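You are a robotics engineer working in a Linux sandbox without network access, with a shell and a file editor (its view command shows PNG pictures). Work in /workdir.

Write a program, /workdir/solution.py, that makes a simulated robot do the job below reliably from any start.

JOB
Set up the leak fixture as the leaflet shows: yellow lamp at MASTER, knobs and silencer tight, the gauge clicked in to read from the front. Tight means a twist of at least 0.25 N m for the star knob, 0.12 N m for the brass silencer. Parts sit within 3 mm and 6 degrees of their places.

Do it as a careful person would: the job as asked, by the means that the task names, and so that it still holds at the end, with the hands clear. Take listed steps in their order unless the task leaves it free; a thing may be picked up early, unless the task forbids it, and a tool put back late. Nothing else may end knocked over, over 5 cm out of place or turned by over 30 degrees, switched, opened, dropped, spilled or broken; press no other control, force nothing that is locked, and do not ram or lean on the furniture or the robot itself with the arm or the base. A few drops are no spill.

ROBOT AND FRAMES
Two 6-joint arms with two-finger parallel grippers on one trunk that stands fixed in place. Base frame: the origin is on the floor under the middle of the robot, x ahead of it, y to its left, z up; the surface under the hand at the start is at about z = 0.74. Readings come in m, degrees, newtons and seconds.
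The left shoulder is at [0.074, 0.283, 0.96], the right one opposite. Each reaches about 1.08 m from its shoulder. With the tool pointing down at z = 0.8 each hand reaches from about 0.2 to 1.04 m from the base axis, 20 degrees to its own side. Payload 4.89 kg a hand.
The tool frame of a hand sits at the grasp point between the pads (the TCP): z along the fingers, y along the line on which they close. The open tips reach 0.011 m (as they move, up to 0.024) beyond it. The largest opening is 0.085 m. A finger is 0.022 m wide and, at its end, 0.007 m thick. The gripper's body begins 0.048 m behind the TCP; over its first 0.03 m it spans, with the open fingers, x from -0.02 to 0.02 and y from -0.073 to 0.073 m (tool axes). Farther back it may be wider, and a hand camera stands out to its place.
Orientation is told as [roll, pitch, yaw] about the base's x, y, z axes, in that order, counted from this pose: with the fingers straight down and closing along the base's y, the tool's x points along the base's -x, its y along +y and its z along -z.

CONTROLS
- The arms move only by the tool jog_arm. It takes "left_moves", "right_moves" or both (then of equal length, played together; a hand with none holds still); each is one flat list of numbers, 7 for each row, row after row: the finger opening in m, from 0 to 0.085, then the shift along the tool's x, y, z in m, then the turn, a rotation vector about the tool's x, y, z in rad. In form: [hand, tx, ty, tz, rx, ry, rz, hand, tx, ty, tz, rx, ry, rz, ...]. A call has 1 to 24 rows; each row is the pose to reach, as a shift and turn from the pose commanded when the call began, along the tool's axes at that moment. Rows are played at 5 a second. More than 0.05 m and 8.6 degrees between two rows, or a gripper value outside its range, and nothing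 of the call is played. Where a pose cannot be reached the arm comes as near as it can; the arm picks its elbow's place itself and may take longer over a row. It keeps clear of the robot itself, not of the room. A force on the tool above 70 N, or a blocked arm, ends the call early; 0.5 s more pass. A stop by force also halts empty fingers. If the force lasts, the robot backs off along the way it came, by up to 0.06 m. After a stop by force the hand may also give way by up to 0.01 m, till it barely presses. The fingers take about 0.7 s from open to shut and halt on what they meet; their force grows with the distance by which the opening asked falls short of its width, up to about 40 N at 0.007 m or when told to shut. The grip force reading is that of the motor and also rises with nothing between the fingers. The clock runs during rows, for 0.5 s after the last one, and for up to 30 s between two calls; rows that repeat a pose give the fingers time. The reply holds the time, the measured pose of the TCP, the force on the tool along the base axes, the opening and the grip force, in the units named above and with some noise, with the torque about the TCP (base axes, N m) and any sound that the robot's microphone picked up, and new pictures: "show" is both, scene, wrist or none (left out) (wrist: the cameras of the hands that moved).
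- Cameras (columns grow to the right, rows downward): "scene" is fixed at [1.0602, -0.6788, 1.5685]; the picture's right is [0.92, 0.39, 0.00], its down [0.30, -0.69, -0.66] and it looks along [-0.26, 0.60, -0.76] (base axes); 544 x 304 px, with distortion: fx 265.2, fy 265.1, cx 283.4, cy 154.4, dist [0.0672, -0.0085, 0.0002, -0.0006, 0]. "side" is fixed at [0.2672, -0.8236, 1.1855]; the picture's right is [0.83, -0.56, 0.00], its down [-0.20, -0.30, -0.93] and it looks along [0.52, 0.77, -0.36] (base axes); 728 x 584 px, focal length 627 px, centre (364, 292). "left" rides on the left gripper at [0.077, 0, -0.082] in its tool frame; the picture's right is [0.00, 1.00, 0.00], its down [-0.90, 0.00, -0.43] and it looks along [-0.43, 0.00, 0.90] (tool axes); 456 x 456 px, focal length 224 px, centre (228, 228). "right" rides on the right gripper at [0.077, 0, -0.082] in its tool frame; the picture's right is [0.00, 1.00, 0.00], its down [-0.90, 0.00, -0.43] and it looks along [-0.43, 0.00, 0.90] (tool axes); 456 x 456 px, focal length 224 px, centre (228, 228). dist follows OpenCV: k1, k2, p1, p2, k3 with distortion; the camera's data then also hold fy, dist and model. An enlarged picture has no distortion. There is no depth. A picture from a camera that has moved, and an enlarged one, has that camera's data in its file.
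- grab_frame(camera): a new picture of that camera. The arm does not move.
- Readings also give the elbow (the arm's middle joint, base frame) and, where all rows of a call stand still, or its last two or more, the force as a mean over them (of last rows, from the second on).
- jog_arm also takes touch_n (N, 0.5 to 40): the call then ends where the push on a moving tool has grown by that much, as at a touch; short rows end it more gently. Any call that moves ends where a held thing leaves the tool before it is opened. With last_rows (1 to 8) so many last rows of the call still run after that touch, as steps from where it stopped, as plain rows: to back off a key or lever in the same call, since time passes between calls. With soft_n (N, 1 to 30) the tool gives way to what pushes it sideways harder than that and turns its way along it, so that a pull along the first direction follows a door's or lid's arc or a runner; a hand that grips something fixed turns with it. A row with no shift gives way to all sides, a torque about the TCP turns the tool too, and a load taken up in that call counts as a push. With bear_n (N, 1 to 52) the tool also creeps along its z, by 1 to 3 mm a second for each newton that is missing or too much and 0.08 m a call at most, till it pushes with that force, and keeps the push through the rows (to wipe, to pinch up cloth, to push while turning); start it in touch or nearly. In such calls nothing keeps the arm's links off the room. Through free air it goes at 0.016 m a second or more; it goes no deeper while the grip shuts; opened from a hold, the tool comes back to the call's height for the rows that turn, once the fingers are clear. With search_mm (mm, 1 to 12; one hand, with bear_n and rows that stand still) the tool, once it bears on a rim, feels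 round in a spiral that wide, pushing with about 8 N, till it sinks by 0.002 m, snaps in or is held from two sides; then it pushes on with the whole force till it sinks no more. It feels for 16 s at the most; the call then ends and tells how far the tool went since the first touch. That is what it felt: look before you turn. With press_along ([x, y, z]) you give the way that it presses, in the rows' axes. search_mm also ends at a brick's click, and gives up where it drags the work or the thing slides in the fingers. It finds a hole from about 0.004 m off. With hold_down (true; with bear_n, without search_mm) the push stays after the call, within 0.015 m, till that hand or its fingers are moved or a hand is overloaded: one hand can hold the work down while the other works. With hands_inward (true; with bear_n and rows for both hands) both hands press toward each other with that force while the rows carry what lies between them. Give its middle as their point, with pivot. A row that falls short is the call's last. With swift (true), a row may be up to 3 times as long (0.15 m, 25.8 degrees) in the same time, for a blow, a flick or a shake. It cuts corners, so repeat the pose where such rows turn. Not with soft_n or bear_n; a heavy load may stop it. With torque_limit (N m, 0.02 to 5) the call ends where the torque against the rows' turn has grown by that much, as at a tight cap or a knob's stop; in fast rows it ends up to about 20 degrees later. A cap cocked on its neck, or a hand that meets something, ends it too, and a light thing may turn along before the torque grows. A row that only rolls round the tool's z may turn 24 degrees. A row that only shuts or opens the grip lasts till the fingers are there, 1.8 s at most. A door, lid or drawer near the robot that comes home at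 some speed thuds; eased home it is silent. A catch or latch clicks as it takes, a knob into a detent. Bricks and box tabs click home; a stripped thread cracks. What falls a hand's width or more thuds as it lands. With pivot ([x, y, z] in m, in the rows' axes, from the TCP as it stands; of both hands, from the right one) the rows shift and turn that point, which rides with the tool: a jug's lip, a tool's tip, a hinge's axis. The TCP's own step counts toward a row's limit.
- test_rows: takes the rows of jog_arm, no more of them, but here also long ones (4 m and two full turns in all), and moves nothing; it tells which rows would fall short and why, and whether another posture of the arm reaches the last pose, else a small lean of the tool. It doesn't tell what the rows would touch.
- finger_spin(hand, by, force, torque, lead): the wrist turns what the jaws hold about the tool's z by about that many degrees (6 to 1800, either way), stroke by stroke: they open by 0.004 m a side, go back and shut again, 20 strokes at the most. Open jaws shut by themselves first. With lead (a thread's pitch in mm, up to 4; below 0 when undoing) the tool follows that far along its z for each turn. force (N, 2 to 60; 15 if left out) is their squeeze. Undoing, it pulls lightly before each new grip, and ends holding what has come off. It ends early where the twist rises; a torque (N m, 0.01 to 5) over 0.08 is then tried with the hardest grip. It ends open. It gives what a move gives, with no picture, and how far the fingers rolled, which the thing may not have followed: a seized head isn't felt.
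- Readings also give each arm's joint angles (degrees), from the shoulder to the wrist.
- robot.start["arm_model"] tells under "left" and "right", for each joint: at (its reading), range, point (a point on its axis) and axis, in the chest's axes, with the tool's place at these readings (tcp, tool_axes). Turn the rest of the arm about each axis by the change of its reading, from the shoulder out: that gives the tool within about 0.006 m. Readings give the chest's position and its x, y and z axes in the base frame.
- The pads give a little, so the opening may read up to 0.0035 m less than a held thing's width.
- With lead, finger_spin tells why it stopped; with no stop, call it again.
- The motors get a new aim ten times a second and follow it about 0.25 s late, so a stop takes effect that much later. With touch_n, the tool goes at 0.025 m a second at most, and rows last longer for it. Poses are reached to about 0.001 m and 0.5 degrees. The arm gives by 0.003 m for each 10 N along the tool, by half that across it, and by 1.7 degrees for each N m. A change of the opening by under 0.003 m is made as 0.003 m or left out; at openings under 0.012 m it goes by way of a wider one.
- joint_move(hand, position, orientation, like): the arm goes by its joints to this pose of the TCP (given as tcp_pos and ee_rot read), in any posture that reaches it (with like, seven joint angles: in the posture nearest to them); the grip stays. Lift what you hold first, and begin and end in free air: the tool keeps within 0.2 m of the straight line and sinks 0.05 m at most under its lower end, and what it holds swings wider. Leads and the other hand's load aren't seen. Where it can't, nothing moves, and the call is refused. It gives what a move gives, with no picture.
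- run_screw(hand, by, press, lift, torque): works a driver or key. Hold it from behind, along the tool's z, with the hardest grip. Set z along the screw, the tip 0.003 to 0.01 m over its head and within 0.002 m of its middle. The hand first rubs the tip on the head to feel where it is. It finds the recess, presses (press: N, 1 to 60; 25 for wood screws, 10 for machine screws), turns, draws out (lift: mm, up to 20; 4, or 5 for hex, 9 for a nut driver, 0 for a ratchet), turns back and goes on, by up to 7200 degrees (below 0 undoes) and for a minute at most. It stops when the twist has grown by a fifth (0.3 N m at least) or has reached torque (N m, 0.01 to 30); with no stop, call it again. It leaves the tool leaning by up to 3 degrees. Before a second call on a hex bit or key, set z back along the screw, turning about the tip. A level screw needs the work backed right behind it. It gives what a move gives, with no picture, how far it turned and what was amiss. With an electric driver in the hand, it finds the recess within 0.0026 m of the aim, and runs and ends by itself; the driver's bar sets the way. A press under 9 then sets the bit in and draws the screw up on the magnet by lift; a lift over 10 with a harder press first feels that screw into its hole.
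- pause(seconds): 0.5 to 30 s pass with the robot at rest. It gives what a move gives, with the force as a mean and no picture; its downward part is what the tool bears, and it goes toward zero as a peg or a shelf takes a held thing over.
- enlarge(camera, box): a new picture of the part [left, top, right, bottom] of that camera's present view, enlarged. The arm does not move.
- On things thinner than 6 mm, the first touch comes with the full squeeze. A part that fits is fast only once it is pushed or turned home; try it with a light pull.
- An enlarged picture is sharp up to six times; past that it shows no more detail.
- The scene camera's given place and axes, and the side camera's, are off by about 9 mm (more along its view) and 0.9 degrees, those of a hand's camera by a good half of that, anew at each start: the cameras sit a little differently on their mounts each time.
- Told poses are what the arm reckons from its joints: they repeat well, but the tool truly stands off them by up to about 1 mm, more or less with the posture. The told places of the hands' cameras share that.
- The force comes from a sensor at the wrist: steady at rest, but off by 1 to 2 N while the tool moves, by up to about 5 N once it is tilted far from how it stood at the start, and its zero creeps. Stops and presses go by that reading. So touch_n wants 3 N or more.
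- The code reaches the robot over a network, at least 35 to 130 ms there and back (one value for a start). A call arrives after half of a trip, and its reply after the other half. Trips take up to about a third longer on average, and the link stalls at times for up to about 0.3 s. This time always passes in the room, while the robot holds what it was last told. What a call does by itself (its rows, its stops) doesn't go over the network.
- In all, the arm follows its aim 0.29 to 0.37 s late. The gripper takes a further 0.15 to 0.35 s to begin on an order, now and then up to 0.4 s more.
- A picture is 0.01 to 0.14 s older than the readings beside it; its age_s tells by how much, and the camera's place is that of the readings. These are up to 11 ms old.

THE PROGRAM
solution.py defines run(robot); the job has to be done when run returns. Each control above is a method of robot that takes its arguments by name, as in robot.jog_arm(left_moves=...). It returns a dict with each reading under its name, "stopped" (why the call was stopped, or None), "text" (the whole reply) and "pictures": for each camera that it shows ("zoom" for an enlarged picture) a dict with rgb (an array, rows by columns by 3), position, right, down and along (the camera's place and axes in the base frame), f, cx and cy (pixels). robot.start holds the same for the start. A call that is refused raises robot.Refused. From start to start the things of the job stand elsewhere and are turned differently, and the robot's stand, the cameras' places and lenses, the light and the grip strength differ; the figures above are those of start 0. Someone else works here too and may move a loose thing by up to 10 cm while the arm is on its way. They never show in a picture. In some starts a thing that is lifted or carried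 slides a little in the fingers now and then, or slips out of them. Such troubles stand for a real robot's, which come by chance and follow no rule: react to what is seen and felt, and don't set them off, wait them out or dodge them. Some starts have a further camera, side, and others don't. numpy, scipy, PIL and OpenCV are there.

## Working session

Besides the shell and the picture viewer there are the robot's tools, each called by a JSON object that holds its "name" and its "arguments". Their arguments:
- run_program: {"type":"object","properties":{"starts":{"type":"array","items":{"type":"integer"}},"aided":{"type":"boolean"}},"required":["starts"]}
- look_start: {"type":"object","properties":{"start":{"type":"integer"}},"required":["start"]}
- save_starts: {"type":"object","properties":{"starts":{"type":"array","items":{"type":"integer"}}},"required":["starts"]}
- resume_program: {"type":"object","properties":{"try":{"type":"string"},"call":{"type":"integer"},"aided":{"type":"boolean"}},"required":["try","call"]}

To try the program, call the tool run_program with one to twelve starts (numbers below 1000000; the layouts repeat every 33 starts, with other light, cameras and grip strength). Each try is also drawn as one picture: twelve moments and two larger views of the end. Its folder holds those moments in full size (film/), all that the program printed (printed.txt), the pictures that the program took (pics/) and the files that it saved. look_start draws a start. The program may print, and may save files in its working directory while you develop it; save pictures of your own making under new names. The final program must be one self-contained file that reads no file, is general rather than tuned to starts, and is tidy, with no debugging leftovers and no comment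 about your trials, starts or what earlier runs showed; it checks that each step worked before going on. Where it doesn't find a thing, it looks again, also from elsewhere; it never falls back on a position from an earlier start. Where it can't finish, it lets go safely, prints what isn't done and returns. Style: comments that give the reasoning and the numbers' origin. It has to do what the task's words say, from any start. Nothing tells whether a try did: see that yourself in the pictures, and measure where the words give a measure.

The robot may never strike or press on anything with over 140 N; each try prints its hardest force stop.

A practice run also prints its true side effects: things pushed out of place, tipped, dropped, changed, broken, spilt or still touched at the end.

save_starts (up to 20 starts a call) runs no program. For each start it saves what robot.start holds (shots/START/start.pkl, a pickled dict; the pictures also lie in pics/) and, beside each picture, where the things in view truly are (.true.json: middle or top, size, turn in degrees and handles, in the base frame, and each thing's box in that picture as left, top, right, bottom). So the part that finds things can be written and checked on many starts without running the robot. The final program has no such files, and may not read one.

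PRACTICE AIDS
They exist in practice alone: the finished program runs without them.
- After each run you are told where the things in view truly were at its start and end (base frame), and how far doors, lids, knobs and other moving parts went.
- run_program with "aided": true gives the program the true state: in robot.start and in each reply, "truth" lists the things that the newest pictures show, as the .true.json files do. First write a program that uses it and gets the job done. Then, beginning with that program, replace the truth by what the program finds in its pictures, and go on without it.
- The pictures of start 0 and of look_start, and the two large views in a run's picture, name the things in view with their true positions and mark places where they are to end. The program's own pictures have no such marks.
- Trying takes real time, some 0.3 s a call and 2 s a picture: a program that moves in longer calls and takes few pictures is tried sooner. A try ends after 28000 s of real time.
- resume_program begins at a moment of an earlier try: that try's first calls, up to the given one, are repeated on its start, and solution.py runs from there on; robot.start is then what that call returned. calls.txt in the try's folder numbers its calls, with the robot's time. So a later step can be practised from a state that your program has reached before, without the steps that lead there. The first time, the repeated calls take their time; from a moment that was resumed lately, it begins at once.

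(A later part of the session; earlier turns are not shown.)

```bash
cd /workdir/dev; cat a_core.py b_see.py
```

```text
"""Sets up the leak fixture in the leaflet's order: nests, seal rings, lamps, bells, clamp bar, star knobs,
gauge and silencer.

Only the hands' cameras are used. A survey finds the plate and the parts by their colours; close-ups then
measure each part by fitting its known shape to the picture's edges, before it is gripped, while it is held
and once it is in place. A part that has been moved or has fallen is looked for anew.
Lengths are in metres unless marked as mm, angles in degrees, and poses in the base frame.
"""

from collections import namedtuple
from copy import copy
from functools import cache
from itertools import combinations, product

import cv2
import numpy as np
from scipy.optimize import least_squares
from scipy.spatial.transform import Rotation

MM = 0.001
BENCH = 0.74
UP = np.array([0.0, 0.0, 1.0])


# ---------------------------------------------------------------- poses (4 x 4 matrices)

def shift(x=0.0, y=0.0, z=0.0):
    pose = np.eye(4)
    pose[:3, 3] = x, y, z
    return pose


def turn(axis, degrees):
    i, j = {'x': (1, 2), 'y': (2, 0), 'z': (0, 1)}[axis]
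    pose = np.eye(4)
    pose[i, i] = pose[j, j] = np.cos(np.radians(degrees))
    pose[j, i] = np.sin(np.radians(degrees))
    pose[i, j] = -pose[j, i]
    return pose


def twist(vector):
    """Pose from a shift and a rotation vector."""
    pose = shift(*vector[:3])
    pose[:3, :3] = cv2.Rodrigues(np.array(vector[3:6], float))[0]
    return pose


def untwist(pose):
    return np.r_[pose[:3, 3], Rotation.from_matrix(pose[:3, :3]).as_rotvec()]


def apply(pose, points):
    return np.asarray(points) @ pose[:3, :3].T + pose[:3, 3]


def unit(vector):
    return vector / np.linalg.norm(vector)


def wrap(degrees, period=360):
    return (degrees + period / 2) % period - period / 2


def yaw_of(pose):
    """Heading read off the y axis, which stays level when a hand tilts."""
    return np.degrees(np.arctan2(-pose[0, 1], pose[1, 1]))


def lean_of(pose):
    return np.degrees(np.arccos(np.clip(pose[2, 2], -1, 1)))


def raised(pose, height):
    return shift(z=height) @ pose


def hand_pose(point, yaw, tilt=0.0):
    """Fingers down, turned by yaw, then tilted about their closing line to point ahead."""
    return shift(*point) @ turn('z', yaw) @ turn('y', 180 - tilt)


inv = np.linalg.inv


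class Trouble(Exception):
    """A step did not work as planned."""


# ---------------------------------------------------------------- the arms

WIDE = 0.085
CAMERA = shift(0.0766, 0, -0.0818) @ turn('y', -25.44) @ turn('z', 90)


def tip_depth(opening):
    """How far the finger tips reach beyond the TCP (measured by touching the bench)."""
    return np.interp(opening / MM, [0, 6, 20, 37, 48, 58, 70, 85],
                     [23.9, 24.2, 24.1, 22.8, 21.2, 19.2, 16.2, 11.0]) * MM


class Arm:
    # Link lengths from robot.start['arm_model']: upper arm and forearm together, the sideways
    # offset of the wrist, and the two wrist links.
    LINKS, OFFSET, WRIST, TOOL = 0.817, 0.134, 0.100, 0.242
    STRETCH = 0.811  # leaves the elbow bent by 14 degrees, where the arm still tracks well
    ROLL = 168       # the last joint ends at 175 degrees

    def __init__(self, robot, side):
        self.robot, self.side = robot, side
        self.sign = 1 if side == 'left' else -1
        self.base = np.array([0.06, 0.42 * self.sign, 0.96])
        self.home = hand_pose((0.6, 0.45 * self.sign, 1.04), 0)
        self.plate = None  # the plate's pose as this arm reckons it
        self.heard = ''
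        self.mount = np.eye(4)  # how the camera truly sits against its told place
        self.lens = robot.start['pictures'].get(side) or robot.grab_frame(camera=side)['pictures'][side]
        self.read(robot.start)
        self.grip = min(WIDE, self.width)

    def read(self, reply):
        self.reply = reply
        self.heard += reply.get('heard') or ''
        self.pose = shift(*reply[self.side + '_tcp_pos'])
        roll, pitch, yaw = reply[self.side + '_ee_rot']
        self.pose = self.pose @ turn('z', yaw) @ turn('y', pitch) @ turn('x', roll) @ turn('y', 180)
        self.width = reply[self.side + '_width']
        self.force = np.array(reply.get(self.side + '_mean force', reply[self.side + '_contact_force']))
        self.moment = np.array(reply[self.side + '_moment'])
        log(self)
        return reply['stopped']

    def posture(self, pose):
        """Distance from shoulder to wrist, and the last joint's angle, for one or many poses."""
        along = pose[..., :3, 2]
        wrist = pose[..., :3, 3] - self.TOOL * along - self.base
        radius = np.maximum(np.hypot(wrist[..., 0], wrist[..., 1]), self.OFFSET)
        heading = np.arctan2(wrist[..., 1], wrist[..., 0]) + self.sign * np.arcsin(self.OFFSET / radius)
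        across = np.stack([-np.sin(heading), np.cos(heading), 0 * heading], -1)
        ahead = np.cross(along, across)
        ahead /= np.linalg.norm(ahead, axis=-1, keepdims=True)
        wrist = wrist - self.WRIST * ahead + self.sign * self.OFFSET * across
        roll = np.arctan2(-(ahead * pose[..., :3, 1]).sum(-1), -(ahead * pose[..., :3, 0]).sum(-1))
        return np.linalg.norm(wrist, axis=-1), np.degrees(roll)

    def reaches(self, pose, margin=0.0):
        stretch, roll = self.posture(pose)
        return (stretch < self.STRETCH - margin) & (np.abs(roll) < self.ROLL)

    def within_reach(self, pose):
        """The pose, drawn towards the shoulder as far as the arm's length asks."""
        for _ in range(4):
            excess = self.posture(pose)[0] - self.STRETCH
            if excess <= 0:
                break
            inward = (self.base - pose[:3, 3]) * [1, 1, 0]
            pose = shift(*inward * excess / np.linalg.norm(inward)) @ pose
        return pose

    def line(self, start, goal, step):
        """Poses from start to goal, turning the way round that the last joint allows."""
        swing = wrap(yaw_of(goal) - yaw_of(start))
        roll = self.posture(goal)[1] - self.posture(start)[1]
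        swing += 360 * round((roll - swing) / 360)
        first, last = turn('z', -yaw_of(start)) @ start, turn('z', -yaw_of(goal)) @ goal
        first[:3, 3] = last[:3, 3] = 0
        tilt = untwist(inv(first) @ last)
        way = goal[:3, 3] - start[:3, 3]
        angle = np.hypot(swing, np.degrees(np.linalg.norm(tilt)))
        count = int(max(np.linalg.norm(way) / step, angle / 7.5)) + 1
        return [shift(*start[:3, 3] + way * t) @ turn('z', yaw_of(start) + swing * t) @ first @ twist(tilt * t)
                for t in np.arange(1, count + 1) / count]

    def play(self, poses, origin=None, **options):
        """Runs the poses as rows. Returns why the arm stopped early, or None.

        Rows count from the pose last commanded. That is the measured one while the hand is free or has just
        been stopped; of a hand that is held off its aim it has to be given as the origin."""
        origin = self.pose if origin is None else origin
        if not options.get('swift'):  # the hand may stand a little off the first row's start
            poses = self.line(origin, poses[0], 0.048)[:-1] + poses
        for at in range(0, len(poses), 23):
            chunk = poses[at:at + 23]
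            rows = [float(v) for pose in chunk for v in (self.grip, *untwist(inv(origin) @ pose))]
            try:
                stopped = self.read(self.robot.jog_arm(**{self.side + '_moves': rows}, **options))
            except self.robot.Refused as refusal:
                raise Trouble(f'a move was refused: {refusal}') from refusal
            if stopped:
                return stopped
            origin = chunk[-1]
        return None

    def move(self, *goals, step=0.035, rest=1, **options):
        poses, start = [], self.pose
        for goal in goals:
            poses += self.line(start, goal, step)
            start = goal
        return self.play([self.within_reach(pose) for pose in poses + [start] * rest], **options)

    def settle(self, goal):
        """Trims away the millimetre by which a long move may miss."""
        for _ in range(2):
            error = untwist(inv(self.pose) @ goal)
            if np.linalg.norm(error[:3]) < 0.3 * MM and np.linalg.norm(error[3:]) < 0.005:
                break
            self.move(goal, rest=2)

        self.grip = float(np.clip(opening, 0, WIDE))
        return self.play([self.pose] * 2)

    def holds(self, width):
        """Whether the shut fingers have a thing this wide between them; the pads give by up to 3.5 mm."""
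        note('holds', self.width * 1000, width * 1000, self.reply[self.side + '_grip_force'])
        return max(width - 4.5 * MM, MM) < self.width < width + 2.5 * MM

    def touch(self, goal, force=5.0, step=0.004):
        """Creeps to the goal; tells whether something was met on the way."""
        return bool(self.move(goal, step=step, touch_n=force))

    def bear(self, force, rows=4, way=(0, 0, 0), **options):
        """Presses straight down with this force while going the way, then takes back what the arm has given
        (0.3 mm a newton)."""
        free = self.force[2]
        self.play([shift(*step) @ self.pose for step in np.linspace(0, way, rows)],
                  bear_n=force, press_along=[float(v) for v in -self.pose[2, :3]], **options)
        self.play([raised(self.pose, 0.3 * MM * max(self.force[2] - free - 2, 0))] * 2)

    def picture(self):
        return View(self.robot.grab_frame(camera=self.side)['pictures'][self.side], self)

    def close_up(self, point, radius):
        """An enlarged picture of the ball of this radius round the point."""
        lens = self.lens
        size = lens['rgb'].shape[0]
        x, y, z = apply(inv(self.pose @ CAMERA @ self.mount), point)
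        half = np.clip(lens['f'] * radius * np.linalg.norm([x, y, z]) / z ** 2, size / 12, size / 2)
        u, v = np.clip([lens['cx'] + lens['f'] * x / z, lens['cy'] + lens['f'] * y / z], half, size - half)
        box = [int(u - half), int(v - half), int(u - half) + int(2 * half), int(v - half) + int(2 * half)]
        return View(self.robot.enlarge(camera=self.side, box=box)['pictures']['zoom'], self)


# ---------------------------------------------------------------- seeing: shapes fitted to edges

# Mixes of red, green and blue in which a thing is brighter than what lies round it, with the power to
# which the values are raised first. Blur widens bright things, and 1.45 puts their edges back where they
# belong; a power near 0 compares colours by their ratios, so that shade and shadows drop out.
CHANNELS = {'light': (.33, .34, .33, 1.45), 'dark': (-.33, -.34, -.33, 1.45), 'metal': (1, -1, 0, 1.45),
            'brass': (1, 0, -1, 1.45), 'pale': (0, 0, 1, 1), 'grey': (1, 0, 0, 1), 'warm': (1, 0, -1, .2),
            'red': (1, -1, 0, .5), 'blue': (-.5, -.5, 1, .2), 'black': (.8, -1, 0, .1),
            'hollow': (-1, 0, 0, 1), 'green': (0, 1, 0, 1)}
BENCH_COLOUR = np.array([0.61, 1, 0.82])

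# The bench map: square cells over all that the hands can reach.
CELL, MAP_CORNER, MAP_SIZE = 2 * MM, np.array([0.38, -0.72]), (430, 720)
WHOLE_MAP = np.s_[0:MAP_SIZE[0], 0:MAP_SIZE[1]]
MAP_X, MAP_Y = MAP_CORNER[:, None, None] + CELL * np.indices(MAP_SIZE)


def cell_place(row, column):
    return MAP_CORNER + CELL * np.array([row, column])


def cells(points):
    index = np.rint((np.asarray(points)[..., :2] - MAP_CORNER) / CELL).astype(int)
    return tuple(np.clip(index[..., k], 0, MAP_SIZE[k] - 1) for k in (0, 1))


def disc(radius, z, x=0.0, y=0.0, corners=36):
    angle = np.arange(corners) * 2 * np.pi / corners
    return np.stack([x + radius * np.cos(angle), y + radius * np.sin(angle), z + 0 * angle], 1) * MM


def turned(*profile, **where):
    """A convex turned body from (radius, height) pairs in mm."""
    return np.concatenate([disc(radius, z, **where) for radius, z in profile])


def box(xs, ys, zs):
    return np.array([(x, y, z) for x in xs for y in ys for z in zs], float) * MM


def hand_blocks(opening):
    """The gripper as convex blocks in the tool frame, measured on side views of it."""
    half, tip = opening / 2 / MM, tip_depth(opening) / MM
    blocks = [box((-20, 20), (-42, 42), (-115, -72)), box((-15, 15), (-24, 24), (-72, -48)),
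              box((-55, 40), (-38, 38), (-250, -92)), box((60, 101), (-22, 22), (-128, -90))]
    for side in (-1, 1):
        def block(width, ys, zs):
            return box((-width / 2, width / 2), [side * y for y in ys], zs)
        blocks += [block(22, (half, half + 7), (tip - 38, tip)),
                   block(16, (half + 7, half + 14), (tip - 42, tip - 6)),
                   np.r_[block(28, (half, half + 18), [tip - 39]), block(36, (half, half + 33), [tip - 47]),
                         block(40, (8, 66 + half / 6), [-85])]]
    return blocks


class View:
    """One picture of a hand's camera, with the hand's state when it was taken."""

    def __init__(self, picture, arm):
        self.arm, self.hand, self.opening = arm, arm.pose, arm.width
        self.rgb = picture['rgb'].astype(np.float32)
        self.focal = np.array([picture['f'], picture.get('fy', picture['f'])])
        self.centre = np.array([picture['cx'], picture['cy']])
        self.told = shift(*picture['position'])
        axes = np.array([picture['right'], picture['down'], picture['along']]).T
        self.told[:3, :3] = Rotation.from_matrix(axes).as_matrix()
        self.zoom = picture['f'] / 224
        self.layers = {}

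    def camera(self):
        return self.told @ self.arm.mount

    def pixels(self, points):
        """Where points given in the camera's frame appear."""
        xy = points[..., :2] / np.maximum(points[..., 2:], 0.005)
        return self.centre + self.focal * xy

    def project(self, points):
        return self.pixels(apply(inv(self.camera()), points))

    def from_above(self, image, height, area):
        """The image redrawn on the cells of the bench map, as if all it shows lay at this height."""
        to_camera = inv(self.camera()) @ shift(*cell_place(area[0].start, area[1].start), height)
        lens = np.array([[self.focal[0], 0, self.centre[0] - 0.5], [0, self.focal[1], self.centre[1] - 0.5], [0, 0, 1]])
        warp = lens @ (to_camera[:3, [1, 0, 3]] * [CELL, CELL, 1])
        rows, columns = (np.arange(part.stop - part.start) for part in area)
        ahead = warp[2, 0] * columns + warp[2, 1] * rows[:, None] + warp[2, 2] > 0.02
        flat = cv2.warpPerspective(image, warp, ahead.shape[::-1], flags=cv2.INTER_LINEAR | cv2.WARP_INVERSE_MAP)
        return flat * ahead

    def colour(self, name):
        """Mask of the unhidden pixels of one colour; the green bench sets white balance and exposure."""
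        if 'colours' not in self.layers:
            red, green, blue = self.rgb.transpose(2, 0, 1)
            bench = (green > 1.25 * red) & (green > 1.05 * blue) & (green > 40)
            gain = BENCH_COLOUR / (np.median(self.rgb[bench], 0) if bench.mean() > 0.02 else 125 * BENCH_COLOUR)
            hue, depth, light = cv2.cvtColor(np.float32(self.rgb * gain), cv2.COLOR_RGB2HSV).transpose(2, 0, 1)
            bench = (abs(hue - 152) < 30) & (depth > 0.22) & (light > 0.2)
            self.layers['colours'] = {
                'any': light >= 0, 'bench': bench,
                'blue': (abs(hue - 220) < 25) & (depth > 0.45),
                'red': (abs(wrap(hue - 3)) < 22) & (depth > 0.35),
                'gold': (abs(hue - 46) < 19) & (depth > 0.42) & (light > 0.3),
                'pale': ~bench & (depth < 0.42) & (light > 0.95),
                'beige': (abs(hue - 52) < 25) & (abs(depth - 0.3) < 0.15) & (light > 0.6),
                'dark': ~bench & (depth < 0.4) & (light < 0.6),
                'black': ~bench & ((depth < 0.3) & (light < 0.95) | (light < 0.3))}
        return np.float32(self.layers['colours'][name]) * self.unhidden()

    def layer(self, channel):
        if channel not in self.layers:
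            *mix, power = CHANNELS[channel]
            light = 128 / power * ((self.rgb + 8) / 128) ** power
            self.layers[channel] = cv2.GaussianBlur(light @ np.float32(mix), (0, 0), 0.7)
        return self.layers[channel]

    def unhidden(self):
        """Mask of the pixels that the hand itself does not cover."""
        if 'hand' not in self.layers:
            mask = np.ones(self.rgb.shape[:2], np.uint8)
            for block in hand_blocks(self.opening)[:2] + hand_blocks(self.opening)[4:]:
                corners = np.clip(self.project(apply(self.hand, block)), -2e4, 2e4)
                cv2.fillConvexPoly(mask, cv2.convexHull(np.int32(corners)), 0)
            self.layers['hand'] = cv2.erode(mask, np.ones((2 * int(3 * self.zoom) + 1,) * 2, np.uint8))
        return self.layers['hand']

    def shows(self, pixels):
        return sample(self.unhidden(), pixels, cv2.INTER_NEAREST, cv2.BORDER_CONSTANT) > 0


def sample(image, pixels, how=cv2.INTER_LINEAR, border=cv2.BORDER_REPLICATE):
    """The image's values at these places (a pixel's middle lies at its index plus a half)."""
    shape = pixels.shape[:-1]
    grid = np.float32(np.clip(pixels, -3e4, 3e4) - 0.5).reshape(shape[0], -1, 2)
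    return cv2.remap(image, grid, None, how, borderMode=border).reshape(shape + image.shape[2:])


def outline(view, pose, shape):
    """Points along the outline that a shape would show: (channel, points, outward normals).

    A shape is a list of (channel, convex pieces); the pieces of one entry make one patch of colour.
    A flat piece faces up, or down if it lies below 0."""
    to_camera = inv(view.camera()) @ pose
    for channel, pieces in shape:
        hulls = []
        for piece in pieces:
            piece = piece[apply(to_camera, piece)[:, 2] > 0.03]
            if len(piece) < 3 or np.ptp(piece[:, 2]) == 0 and (inv(to_camera)[2, 3] < piece[0, 2]) != (piece[0, 2] < 0):
                continue  # not in front of the camera, or a flat face seen from behind
            pixels = view.pixels(apply(to_camera, piece))
            order = cv2.convexHull(np.float32(pixels), returnPoints=False)[:, 0]
            side = np.roll(pixels[order], -1, 0) - pixels[order]
            length = np.linalg.norm(side, axis=1) + 1e-9
            hulls.append((piece[order], pixels[order], side[:, ::-1] * [1, -1] / length[:, None], length))
        for corners, pixels, normals, length in hulls:
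            if length.sum() > 20000:
                continue
            run = np.r_[0, np.cumsum(length)]
            at = np.interp(np.arange(0.5, run[-1], 1.5 * view.zoom ** 0.8 + 0.5), run, np.arange(len(run)))
            index, part = at.astype(int), (at % 1)[:, None]
            points = corners[index] * (1 - part) + np.roll(corners, -1, 0)[index] * part
            seen = view.pixels(apply(to_camera, points))
            keep = view.shows(seen) if len(seen) else np.zeros(0, bool)
            for _, others, facing, _ in hulls:
                if others is not pixels:
                    keep &= ((seen @ facing.T) - (others * facing).sum(1)).max(1) > 0.5
            if keep.any():
                yield channel, points[keep], normals[index][keep]


def find_edges(layer, pixels, normals, reach):
    """Where along each normal the layer falls most steeply, and how steeply."""
    offsets = np.arange(-reach - 1, reach + 1.01, 0.5)
    lines = pixels[:, None] + offsets[:, None] * normals[:, None]
    beside = normals[:, None, ::-1] * [0.8, -0.8]
    profile = sum(sample(layer, lines + k * beside, cv2.INTER_CUBIC) for k in (-1, 0, 1)) / 3
    fall = profile[:, :-2] - profile[:, 2:]
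    best = np.argmax(fall[:, 1:-1], 1) + 1
    before, peak, after = (fall[np.arange(len(best)), best + k] for k in (-1, 0, 1))
    fraction = np.clip((before - after) / 2 / np.minimum(before - 2 * peak + after, -1e-6), -1, 1)
    return offsets[best + 1] + fraction / 2, peak * (peak >= np.maximum(before, after))


def fit_edges(views, shape, place, spread, reach):
    """Moves a shape till its outline lies on the pictures' edges.

    place(x) gives the shape's pose and sets whatever else the unknowns x stand for; spread is how far
    each unknown may be expected from 0, and reach how far off (m) the outline may lie at first. One more
    unknown takes up the fraction of a pixel by which glare widens an outline all round.
    Returns x and the share of the outline that was found on an edge."""
    spread = np.array([*spread, 0.5])
    scaled, share = np.zeros(len(spread)), 0.0
    for scale in (1, 0.7, 0.45, 0.25, 0.12, 0):
        pose, matches, expected = place((scaled * spread)[:-1]), [], 0
        for view in views:
            found = []
            depth = max(apply(inv(view.camera()), pose[:3, 3])[2], 0.05)
            span = np.clip(max(scale * reach, 0.8 * MM) * view.focal[0] / depth, 1.5, 45)
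            for channel, points, normals in outline(view, pose, shape):
                pixels = view.project(apply(pose, points))
                offset, steepness = find_edges(view.layer(channel), pixels, normals, span)
                good = steepness > max(2.5, 0.25 * np.percentile(steepness, 80))
                found.append((points[good], (pixels + offset[:, None] * normals)[good], normals[good]))
                expected += len(points)
            if found:
                matches.append((view, span / 5, *map(np.concatenate, zip(*found))))
        count = sum(len(match[2]) for match in matches)
        if count < 8:
            return (scaled * spread)[:-1], 0.0
        weight = np.sqrt(count / 15 / len(matches))  # neighbouring edge points err alike: a picture counts as 15

        def misses(scaled):
            *x, glare = scaled * spread
            pose = place(np.array(x))
            return np.concatenate([(((view.project(apply(pose, points)) - edges) * normals).sum(1) + glare) / tolerance
                                   for view, tolerance, points, edges, normals in matches] + [weight * scaled])

        solution = least_squares(misses, scaled, loss=soft_loss(len(scaled)), max_nfev=6)
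        scaled = solution.x
        share = np.sum(np.abs(solution.fun[:-len(scaled)]) < 2.5) / expected
    place((scaled * spread)[:-1])
    return (scaled * spread)[:-1], share


def soft_loss(priors):
    """Cauchy loss on the edges, so that wrong matches hardly pull; plain squares on the priors."""
    def loss(z):
        rho = np.array([np.log1p(z), 1 / (1 + z), 0 * z])
        rho[0, -priors:], rho[1, -priors:] = z[-priors:], 1
        return rho
    return loss


def fit_pose(views, shape, guess, spread, reach, pivot=np.eye(4)):
    """Fits a pose near the guess; spread is in mm and degrees about the guess's own axes (0: fixed)."""
    spread = np.array(spread) * np.repeat([MM, np.pi / 180], 3)
    free = spread > 0

    def place(x):
        vector = np.zeros(6)
        vector[free] = x
        return guess @ pivot @ twist(vector) @ inv(pivot)

    x, share = fit_edges(views, shape, place, spread[free], reach)
    return place(x), share
```

```bash
cd /workdir/dev; cat c_shapes.py; sed -n 1,260p d_find.py
```

```text
# ---------------------------------------------------------------- the kit (mm, measured in close-ups)

def ring_pieces(count=24):
    section = [(24.4, 0.8), (25.2, 0), (28.7, 0), (29.5, 0.8), (29.5, 4.2), (28.7, 5), (25.2, 5), (24.4, 4.2)]
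    cuts = np.stack([disc(radius, z, corners=2 * count) for radius, z in section], 1)
    return [np.concatenate([cuts[(2 * k + j) % (2 * count)] for j in range(3)]) for k in range(count)]


# Each part's frame lies in the middle of its underside. The gauge's x points to the top of its dial.
LOBES = [turned((5.8, 10.5), (5.8, 21.4), (3.2, 24), x=x, y=y, corners=16) for x, y, _ in disc(14, 0, corners=6) / MM]
LAMP_BODY, LENS = turned((18.5, 0), (18.5, 23), (17.6, 24)), ('pale', [disc(13.8, 23.5)])
BAR_BODY = box(range(-128, 129, 16), (-14, 14), (0, 14))
HEXAGON = apply(turn('z', 30), turned((11.6, 6), (11.6, 17.5), corners=6))
UNDER = -0.01  # the height of a flat face that looks down; it shows when a part has fallen over
SHAPES = {
    'nest': [('warm', [turned((29, 6), (29, 18)), turned((23.7, 18), (23.7, 28.5), (22.8, 29.5)), turned((14.6, 0), (14.6, 6))]),
             ('light', [disc(14.4, UNDER)])],
    'ring': [('red', ring_pieces())],
    'yellow lamp': [('warm', [LAMP_BODY]), LENS],
    'black lamp': [('black', [LAMP_BODY]), LENS],
    'bell': [('blue', [turned((29, 25), (29, 30))]), ('grey', [disc(8, 36), disc(29, UNDER)]), ('hollow', [disc(24.5, UNDER)])],
    'bar': [('black', [BAR_BODY]), ('dark', [disc(5, 14, x=-112), disc(5, 14, x=112)])],
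    'knob': [('red', LOBES + [turned((16.3, 10.5), (16.3, 21.4), (13.7, 24))]), ('green', [disc(9, UNDER)])],
    'gauge': [('black', [turned((21, 22), (21, 41), (20.2, 42))]), ('light', [disc(18.9, 42), disc(3.5, UNDER)])],
    'silencer': [('warm', [turned((6, 0), (6, 6)), HEXAGON, turned((8.8, 17.5), (6, 37), (5, 38))])],
    'holder': [('light', [box((-60, 60), (-25, 25), (0, 20))])],
}

# The plate's frame lies in the middle of its top face, x to the back and y towards MASTER and GAUGE.
PLATE_TOP = BENCH + 22 * MM
PLATE = [('metal', [box((-50, 50), (-215, 215), [0])]),
         ('dark', [turned((4, 0), (3.8, 0.8), x=x, y=y, corners=16) for x in (-38, 38) for y in (-203, 203)]),
         ('brass', [box((-47.5, -33.5), (17, 73), [0]), turned((9, 0), (9, 22), y=175)])]
PLATE_BODY = [box((-50, 50), (-215, 215), (-22, 0)), box((50, 64), (-214, -196), (-22, -4)),  # with the hose's nipple
              disc(9, 22, y=175), disc(11, 12, y=-175),                                       # coupler and port
              *[disc(radius, z, y=y) for radius, z in ((8, 53), (4, 74)) for y in (-112, 112)]]  # posts and studs

# The light strips on the open fingers' sides, in the tool frame, as far as they have dark all round them.
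STRIPS = [('light', [box([11], (44 * side, 49.1 * side), (-26.7, 1)) for side in (-1, 1)])]

# width: between the pads; floor: lowest the finger tips may go, so that they clear what the part stands on or
# goes into; entry: how deep it goes onto or into its place; levels: where it may stand above the bench
# (on the seal rest, in the holder); corners: its symmetry, 0 for round.
Kind = namedtuple('Kind', 'width height floor entry levels corners colour')
KINDS = {
    'nest': Kind(58, 29.5, 8, 6, [0], 0, 'beige'),
    'ring': Kind(5, 5, 0.6, 11.5, [12, 0], 0, 'red'),
    'yellow lamp': Kind(37, 26, 13, 11.5, [0], 0, 'gold'),
    'black lamp': Kind(37, 26, 13, 11.5, [0], 0, 'dark'),
    'bell': Kind(58, 36, 8, 21, [0], 0, 'blue'),
    'bar': Kind(28, 14, 1.5, 21, [0], 2, 'dark'),
    'knob': Kind(37, 24, 9, 6.5, [0], 6, 'red'),
    'gauge': Kind(42, 42, 21, 14, [6, 0], 0, 'dark'),
    'silencer': Kind(22, 38, 7.5, 5.5, [14, 0], 6, 'gold'),
}
FLAT = ('ring', 'bar')  # either face of these may be up

# The leaflet's steps: what goes where (y and z on the plate). Each height is that of the stack below it.
STEPS = [('nest', 45, -6), ('nest', -45, -6), ('ring', -45, 12), ('ring', 45, 12),
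         ('yellow lamp', 45, 12), ('black lamp', -45, 12), ('bell', 45, 17), ('bell', -45, 17),
         ('bar', 0, 53), ('knob', 112, 67), ('knob', -112, 67), ('gauge', 175, 8), ('silencer', -175, 6)]

# Pitch, travel from the first bite to the seat, and the opening at which the fingers swing clear round the
# corners (mm); the twist that counts as tight (N m).
Thread = namedtuple('Thread', 'pitch travel clear tight')
THREADS = {'knob': Thread(1.25, 5.8, 53, 0.25), 'silencer': Thread(1.25, 3.6, 32, 0.12)}

# ---------------------------------------------------------------- finding things by their colours

def band(inner, outer):
    return lambda x, y: (np.hypot(x, y) >= inner) & (np.hypot(x, y) <= outer)


def frame(length, width, inner=None):
    """A rectangle, or only the rim that lies more than `inner` outside of it (10 mm wide)."""
    def inside(x, y, grow):
        return (abs(x) <= length / 2 + grow) & (abs(y) <= width / 2 + grow)
    return lambda x, y: inside(x, y, 0) if inner is None else inside(x, y, inner + 10) & ~inside(x, y, inner)


# What each thing looks like from above: (colour, height over the bench in mm, zone, share of the zone
# that has this colour). A share below 0 stands for the part of the zone that has any other colour.
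LOOKS = {
    'plate': [('bench', 22, frame(96, 426), -0.95), ('pale', 22, frame(96, 426), 0.6),
              ('bench', 10, frame(100, 430, 10), 0.8), ('gold', 22, lambda x, y: frame(22, 56)(x + 40, y - 45), 0.3)],
    'holder': [('bench', 20, frame(116, 46), -0.95), ('pale', 20, frame(116, 46), 0.6),
               ('bench', 10, frame(120, 50, 5), 0.7)],
    'bar': [('black', 12, frame(250, 22), 0.9), ('black', 7, frame(256, 28, 5), -0.9)],
    'bell': [('blue', 29, band(11, 26), 0.9), ('blue', 29, band(33, 39), -0.9)],
    'nest': [('pale', 22, band(0, 26), 0.9), ('pale', 18, band(35, 41), -0.85)],
    'ring': [('red', 14, band(25, 29.5), 0.7), ('red', 14, band(0, 18), -0.95)],
    'knob': [('red', 21, band(0, 15), 0.95), ('red', 21, band(25, 31), -0.9)],
    'yellow lamp': [('gold', 20, band(14, 19), 0.7), ('pale', 25, band(4, 11), 0.7), ('gold', 15, band(27, 33), -0.9)],
    'black lamp': [('black', 22, band(15, 19), 0.6), ('pale', 25, band(4, 11), 0.7), ('black', 15, band(27, 33), -0.8)],
    'gauge': [('pale', 45, band(0, 16), 0.8), ('black', 35, band(19, 25), 0.3), ('pale', 40, band(20, 24), -0.6)],
    'silencer': [('gold', 24, band(0, 8), 0.7), ('gold', 24, band(24, 30), -0.9)],
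}
LIKELY = 0.6  # a thing in plain view scores about 1, the bare bench 0
YAWS = {'plate': range(-12, 13, 2), 'holder': range(0, 180, 10), 'bar': range(0, 180, 4)}


def likeness(views, name, area):
    """How well the thing's looks fit at each cell of the area (0 to about 1), and at which yaw."""
    layers = [[sum(view.from_above(view.colour(which), BENCH + height * MM, area) for view in views)
               for which in (colour, 'any')] for colour, height, _, _ in LOOKS[name]]
    reach = {'plate': 120, 'bar': 74, 'holder': 42}.get(name, 21)
    x, y = np.mgrid[-reach:reach + 1, -reach:reach + 1] * CELL / MM
    scores, yaws = [], YAWS.get(name, [0])
    for yaw in yaws:
        cos, sin = np.cos(np.radians(yaw)), np.sin(np.radians(yaw))
        score = 1
        for (_, _, zone, share), (coloured, seen) in zip(LOOKS[name], layers):
            kernel = np.float32(zone(x * cos + y * sin, y * cos - x * sin))
            hits = (coloured if share > 0 else seen - coloured) / np.maximum(seen, 0.5)
            hits, seen = (cv2.filter2D(image, -1, kernel / kernel.sum(), borderType=cv2.BORDER_CONSTANT)
                          for image in (hits, np.minimum(seen, 1)))
            ratio = hits / np.maximum(seen, 0.7) / abs(share)
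            score = score * np.minimum(ratio, 0.8 + 0.2 * ratio)
        scores.append(score)
    return np.max(scores, 0), np.array(yaws)[np.argmax(scores, 0)]


def area_round(point, radius):
    (top, bottom), (left, right) = cells([point[:2] - radius, point[:2] + radius])
    return np.s_[top:bottom + 1, left:right + 1]


def paint(image, points, value, grow=0.0):
    """Fills the cells under a convex body, and `grow` beyond it."""
    corners = cv2.convexHull(np.int32((points[:, 1::-1] - MAP_CORNER[::-1]) / CELL * 8))
    cv2.fillConvexPoly(image, corners, value, shift=3)
    if grow:
        cv2.polylines(image, [corners], True, value, int(2 * grow / CELL), shift=3)


def widened(image, radius):
    size = 2 * int(round(radius / CELL)) + 1
    return cv2.dilate(image, cv2.getStructuringElement(cv2.MORPH_ELLIPSE, (size, size)))


class Thing:
    def __init__(self, name, pose):
        self.name, self.pose, self.loose = name, pose, True

    def pieces(self):
        return [apply(self.pose, piece) for _, pieces in SHAPES[self.name] for piece in pieces]

    def points(self):
        return np.concatenate(self.pieces())

    def middle(self):
        return apply(self.pose, [0, 0, KINDS[self.name].height * MM / 2 if self.name in KINDS else 0])

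    def radius(self):
        return np.linalg.norm(self.points() - self.middle(), axis=1).max()

    def is_over(self, seat, height, lean):
        """Whether it is within 3 mm of the seat sideways, and within this height and lean of it."""
        x, y, z = self.middle() - Thing(self.name, seat).middle()
        turned = wrap(yaw_of(self.pose) - yaw_of(seat), 180) if self.name == 'bar' else 0
        return np.hypot(x, y) < 3 * MM and abs(z) < height and lean_of(self.pose) < lean and abs(turned) < 3


class Bench:
    """Where everything is: the plate, the parts, and the heights of whatever else stands on the bench."""

    MARGINS = (2 * MM, 5 * MM, 9 * MM, 14 * MM)

    def __init__(self, views, plate):
        self.plate, self.things = [apply(plate, piece) for piece in PLATE_BODY], []
        # A column is solid up to the first level at which some camera sees the green bench through it.
        levels = np.array([2, 7, 13, 21, 31, 44, 60, 80, 105, 135, 170, 215, 270]) * MM
        self.clutter, solid = np.zeros(MAP_SIZE, np.float32), np.ones(MAP_SIZE, bool)
        greens = [cv2.erode(view.colour('bench'), np.ones((2, 2))) for view in views]
        for level, above in zip(levels, levels[1:]):
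            for view, green in zip(views, greens):
                solid &= view.from_above(green, BENCH + level, WHOLE_MAP) < 0.9
            self.clutter[solid] = above
        top = np.zeros(MAP_SIZE, np.uint8)
        cv2.fillConvexPoly(top, cv2.convexHull(cv2.findNonZero(
            cv2.erode(np.uint8(self.clutter == 0), np.ones((15, 15))))), 1)
        self.clutter *= widened(top, 0.014)
        self.explain(self.plate[0], 0)
        # The box, the bin and the leaflet are both tall and wide; no part is looked for on them.
        bulky = widened(1 - widened(np.uint8(self.clutter < 0.07), 0.04), 0.04)
        self.open = (1 - widened(1 - top, 0.03)) & (1 - bulky) & (np.hypot(MAP_X - 0.06, abs(MAP_Y) - 0.42) < 1.06)
        self.slope_leaflet(plate)

    def slope_leaflet(self, plate):
        """No camera sees green through the air over the leaflet, so it comes out as an upright wall behind the plate.
        In truth it rises at about 60 degrees, which leaves the fingers room at its foot."""
        depth = np.cumsum((self.clutter > 0.07) & (MAP_X > plate[0, 3]), 0) * CELL
        foot = (depth > 0) & (depth < 0.03) & (abs(MAP_Y - plate[1, 3]) < 0.22)
        self.clutter[foot] = np.minimum(self.clutter, 0.01 + 2.1 * depth)[foot]

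    def explain(self, points, level):
        """Takes a known thing, with the strip of bench that it hides, out of the clutter."""
        cap = np.ones(MAP_SIZE, np.float32)
        paint(cap, points, level, 0.014)
        np.minimum(self.clutter, cap, out=self.clutter)

    def search(self, views, name, part=None, radius=0.12):
        """The likeliest place for one more thing of this name, or for a known part that has moved by up to the
        radius, and how likely it is."""
        free, area = self.open.copy(), WHOLE_MAP
        if part:
            x, y, _ = part.middle()
            free &= np.hypot(MAP_X - x, MAP_Y - y) < radius
            area = area_round(part.middle(), radius + part.radius() + 0.02)
        for piece in self.plate[:2]:
            paint(free, piece, 0, 4 * MM)
        for thing in self.things:
            if thing is not part and {thing.name, name} not in ({'holder', 'gauge'}, {'holder', 'silencer'}):
                paint(free, thing.points(), 0, 0.015 if thing.name == name else 4 * MM)
        score, yaws = likeness(views, name, area)
        score *= free[area]
        row, column = np.unravel_index(score.argmax(), score.shape)
        level = KINDS[name].levels[0] * MM if name in KINDS else 0
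        place = cell_place(row + area[0].start, column + area[1].start)
        return shift(*place, BENCH + level) @ turn('z', yaws[row, column]), score[row, column]

    def refresh(self, view, but=None):
        """Follows the loose things that are no longer where this picture should show them."""
        for thing in self.things:
            if thing.loose and thing.name in KINDS and thing is not but and view.shows(view.project(thing.points())).mean() > 0.7:
                there = self.search([view], thing.name, thing, 0.01)[1]
                pose, score = self.search([view], thing.name, thing) if there < 0.4 else (None, 0)
                if score > max(LIKELY, 2 * there):
                    note('moved', thing.name, thing.pose[:3, 3], pose[:3, 3], there, score)
                    thing.pose = pose

    def stray(self, view, part, near, radius, mistakes=()):
        """The middle of a patch of the part's colour that no other thing accounts for, the nearer the better.
        It is given at the height of `near`; None if there is no such patch within the radius."""
        colour = KINDS[part.name].colour
        known = [apply(view.arm.plate, piece) for piece in PLATE[2][1] if colour == 'gold']
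        known += [thing.points() for thing in self.things
                  if thing is not part and (KINDS[thing.name].colour if thing.name in KINDS else 'beige') == colour]
        mask = view.colour(colour)
        for points in known:
            if apply(inv(view.camera()), points)[:, 2].min() > 0.03:
                hull = cv2.convexHull(np.int32(view.project(points)))
                cv2.polylines(cv2.fillConvexPoly(mask, hull, 0), [hull], True, 0, 7)
        patches = view.from_above(cv2.erode(mask, np.ones((2, 2))), near[2], WHOLE_MAP) * self.open
        for place in mistakes:
            patches[area_round(place, 0.03)] = 0
        blur = 0.7 * part.radius() + 5 * MM
        area = cv2.GaussianBlur(np.float32(patches), (0, 0), blur / CELL) * 2 * np.pi * blur ** 2
        distance = np.hypot(MAP_X - near[0], MAP_Y - near[1])
        peaks = (area == widened(area, 0.006)) & (area > 1e-4) & (distance < radius)  # the silencer shows 4 cm2
        best = np.unravel_index(np.argmax(peaks * np.minimum(area, 5e-4) / (distance + 0.03)), MAP_SIZE)
        return np.array([*cell_place(*best), near[2]]) if peaks.any() else None

    def put(self, thing, pose):
        """Enters a thing where it has been found. The clutter there was the thing itself, unless it came later."""
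        thing.pose = pose
        points = apply(pose, disc(18, 0)) if thing.name == 'silencer' else thing.points()  # it may be lying
        if thing not in self.things or np.mean(self.clutter[cells(thing.points())] > 0) > 0.7:
            self.explain(points, pose[2, 3] - BENCH if thing.name == 'ring' else 0)
        if thing not in self.things:
            self.things.append(thing)
        return thing

    def heights(self, *without):
        """Height maps of all but these parts, widened by each of the margins."""
        things = [thing for thing in self.things if thing not in without]
        tops = [(piece, piece[:, 2].max(), 0) for piece in sum((thing.pieces() for thing in things), self.plate)]
        for nest in (thing for thing in things if thing.name == 'nest' and not thing.loose):
            mouth = apply(nest.pose, disc(19.5, 30))  # of the lamp's pocket
            tops.append((mouth, mouth[0, 2], 12 * MM))
        heights = np.full(MAP_SIZE, BENCH, np.float32)
        for piece, top, depth in sorted(tops, key=lambda entry: entry[1]):
            paint(heights, piece, top - depth)
        return [widened(np.maximum(heights, self.clutter + BENCH), margin) for margin in self.MARGINS]

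    def in_sight(self, view, part):
        """The share of the part that nothing else hides from the camera."""
        rays = np.linspace(part.points(), view.camera()[:3, 3], 40)[2:]
        return np.mean((self.heights(part)[0][cells(rays)] < rays[..., 2]).all(0))

    def free_spot(self, part):
        """The roomiest place within easy reach of both hands."""
        taken = np.uint8(self.heights(part)[0] > BENCH + 3 * MM)
        if part.name == 'bar':
            taken = cv2.dilate(taken, np.ones((1, int(0.23 / CELL))))
        room = cv2.distanceTransform(1 - taken, cv2.DIST_L2, 5) * CELL
        score = np.minimum(room, 0.1) - 0.15 * np.hypot(MAP_X - 0.66, MAP_Y)
        score[(MAP_X < 0.52) | (np.hypot(MAP_X - 0.06, abs(MAP_Y) + 0.42) > 0.87)] = -1
        return shift(*cell_place(*np.unravel_index(score.argmax(), MAP_SIZE)), BENCH)


# ---------------------------------------------------------------- measuring by outlines

def fit_plate_and_mount(arm, views, guess):
    """Sets how the arm's camera truly sits and where the plate is. Returns the share of its outline found.

    Errors of the mount turn with the hand while the plate stays, so views from all round tell the two apart.
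    The fingers then fix the camera's place exactly, and it is left only to turn about them."""
    bare = copy(views[-1])
    bare.layers = {'hand': np.ones(bare.rgb.shape[:2], np.uint8)}
    # The mounts are off by about 5 mm and half a degree. The plate's height is freed once the camera's place is known.
    for leeway, height, reach in ((0.005, 1e-6, 0.02), (1e-6, 0.001, 0.004)):
        mount = arm.mount
        pivot = shift(*apply(inv(CAMERA @ mount), np.concatenate(STRIPS[0][1]).mean(0)))

        def plate(x):
            arm.mount = mount @ pivot @ twist(x[4:]) @ inv(pivot)
            return guess @ twist([*x[:3], 0, 0, x[3]])

        def fingers(x):
            arm.mount = mount @ shift(*x)
            return bare.hand

        x, share = fit_edges(views, PLATE, plate, [0.01, 0.01, height, 0.02] + [leeway] * 3 + [0.01] * 3, reach)
        guess = arm.plate = plate(x)
        mount = arm.mount
        fit_edges([bare], STRIPS, fingers, [0.002] * 3, 0.0025)
        for view in views:
            view.layers.pop('hand', None)
    return share


# The share of its outline that a true fit finds: of any thing, of a fallen part that is let take any pose,
# and of a part that stands free on the bench.
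SURE, PLAIN, CLEAR = 0.45, 0.5, 0.68
```

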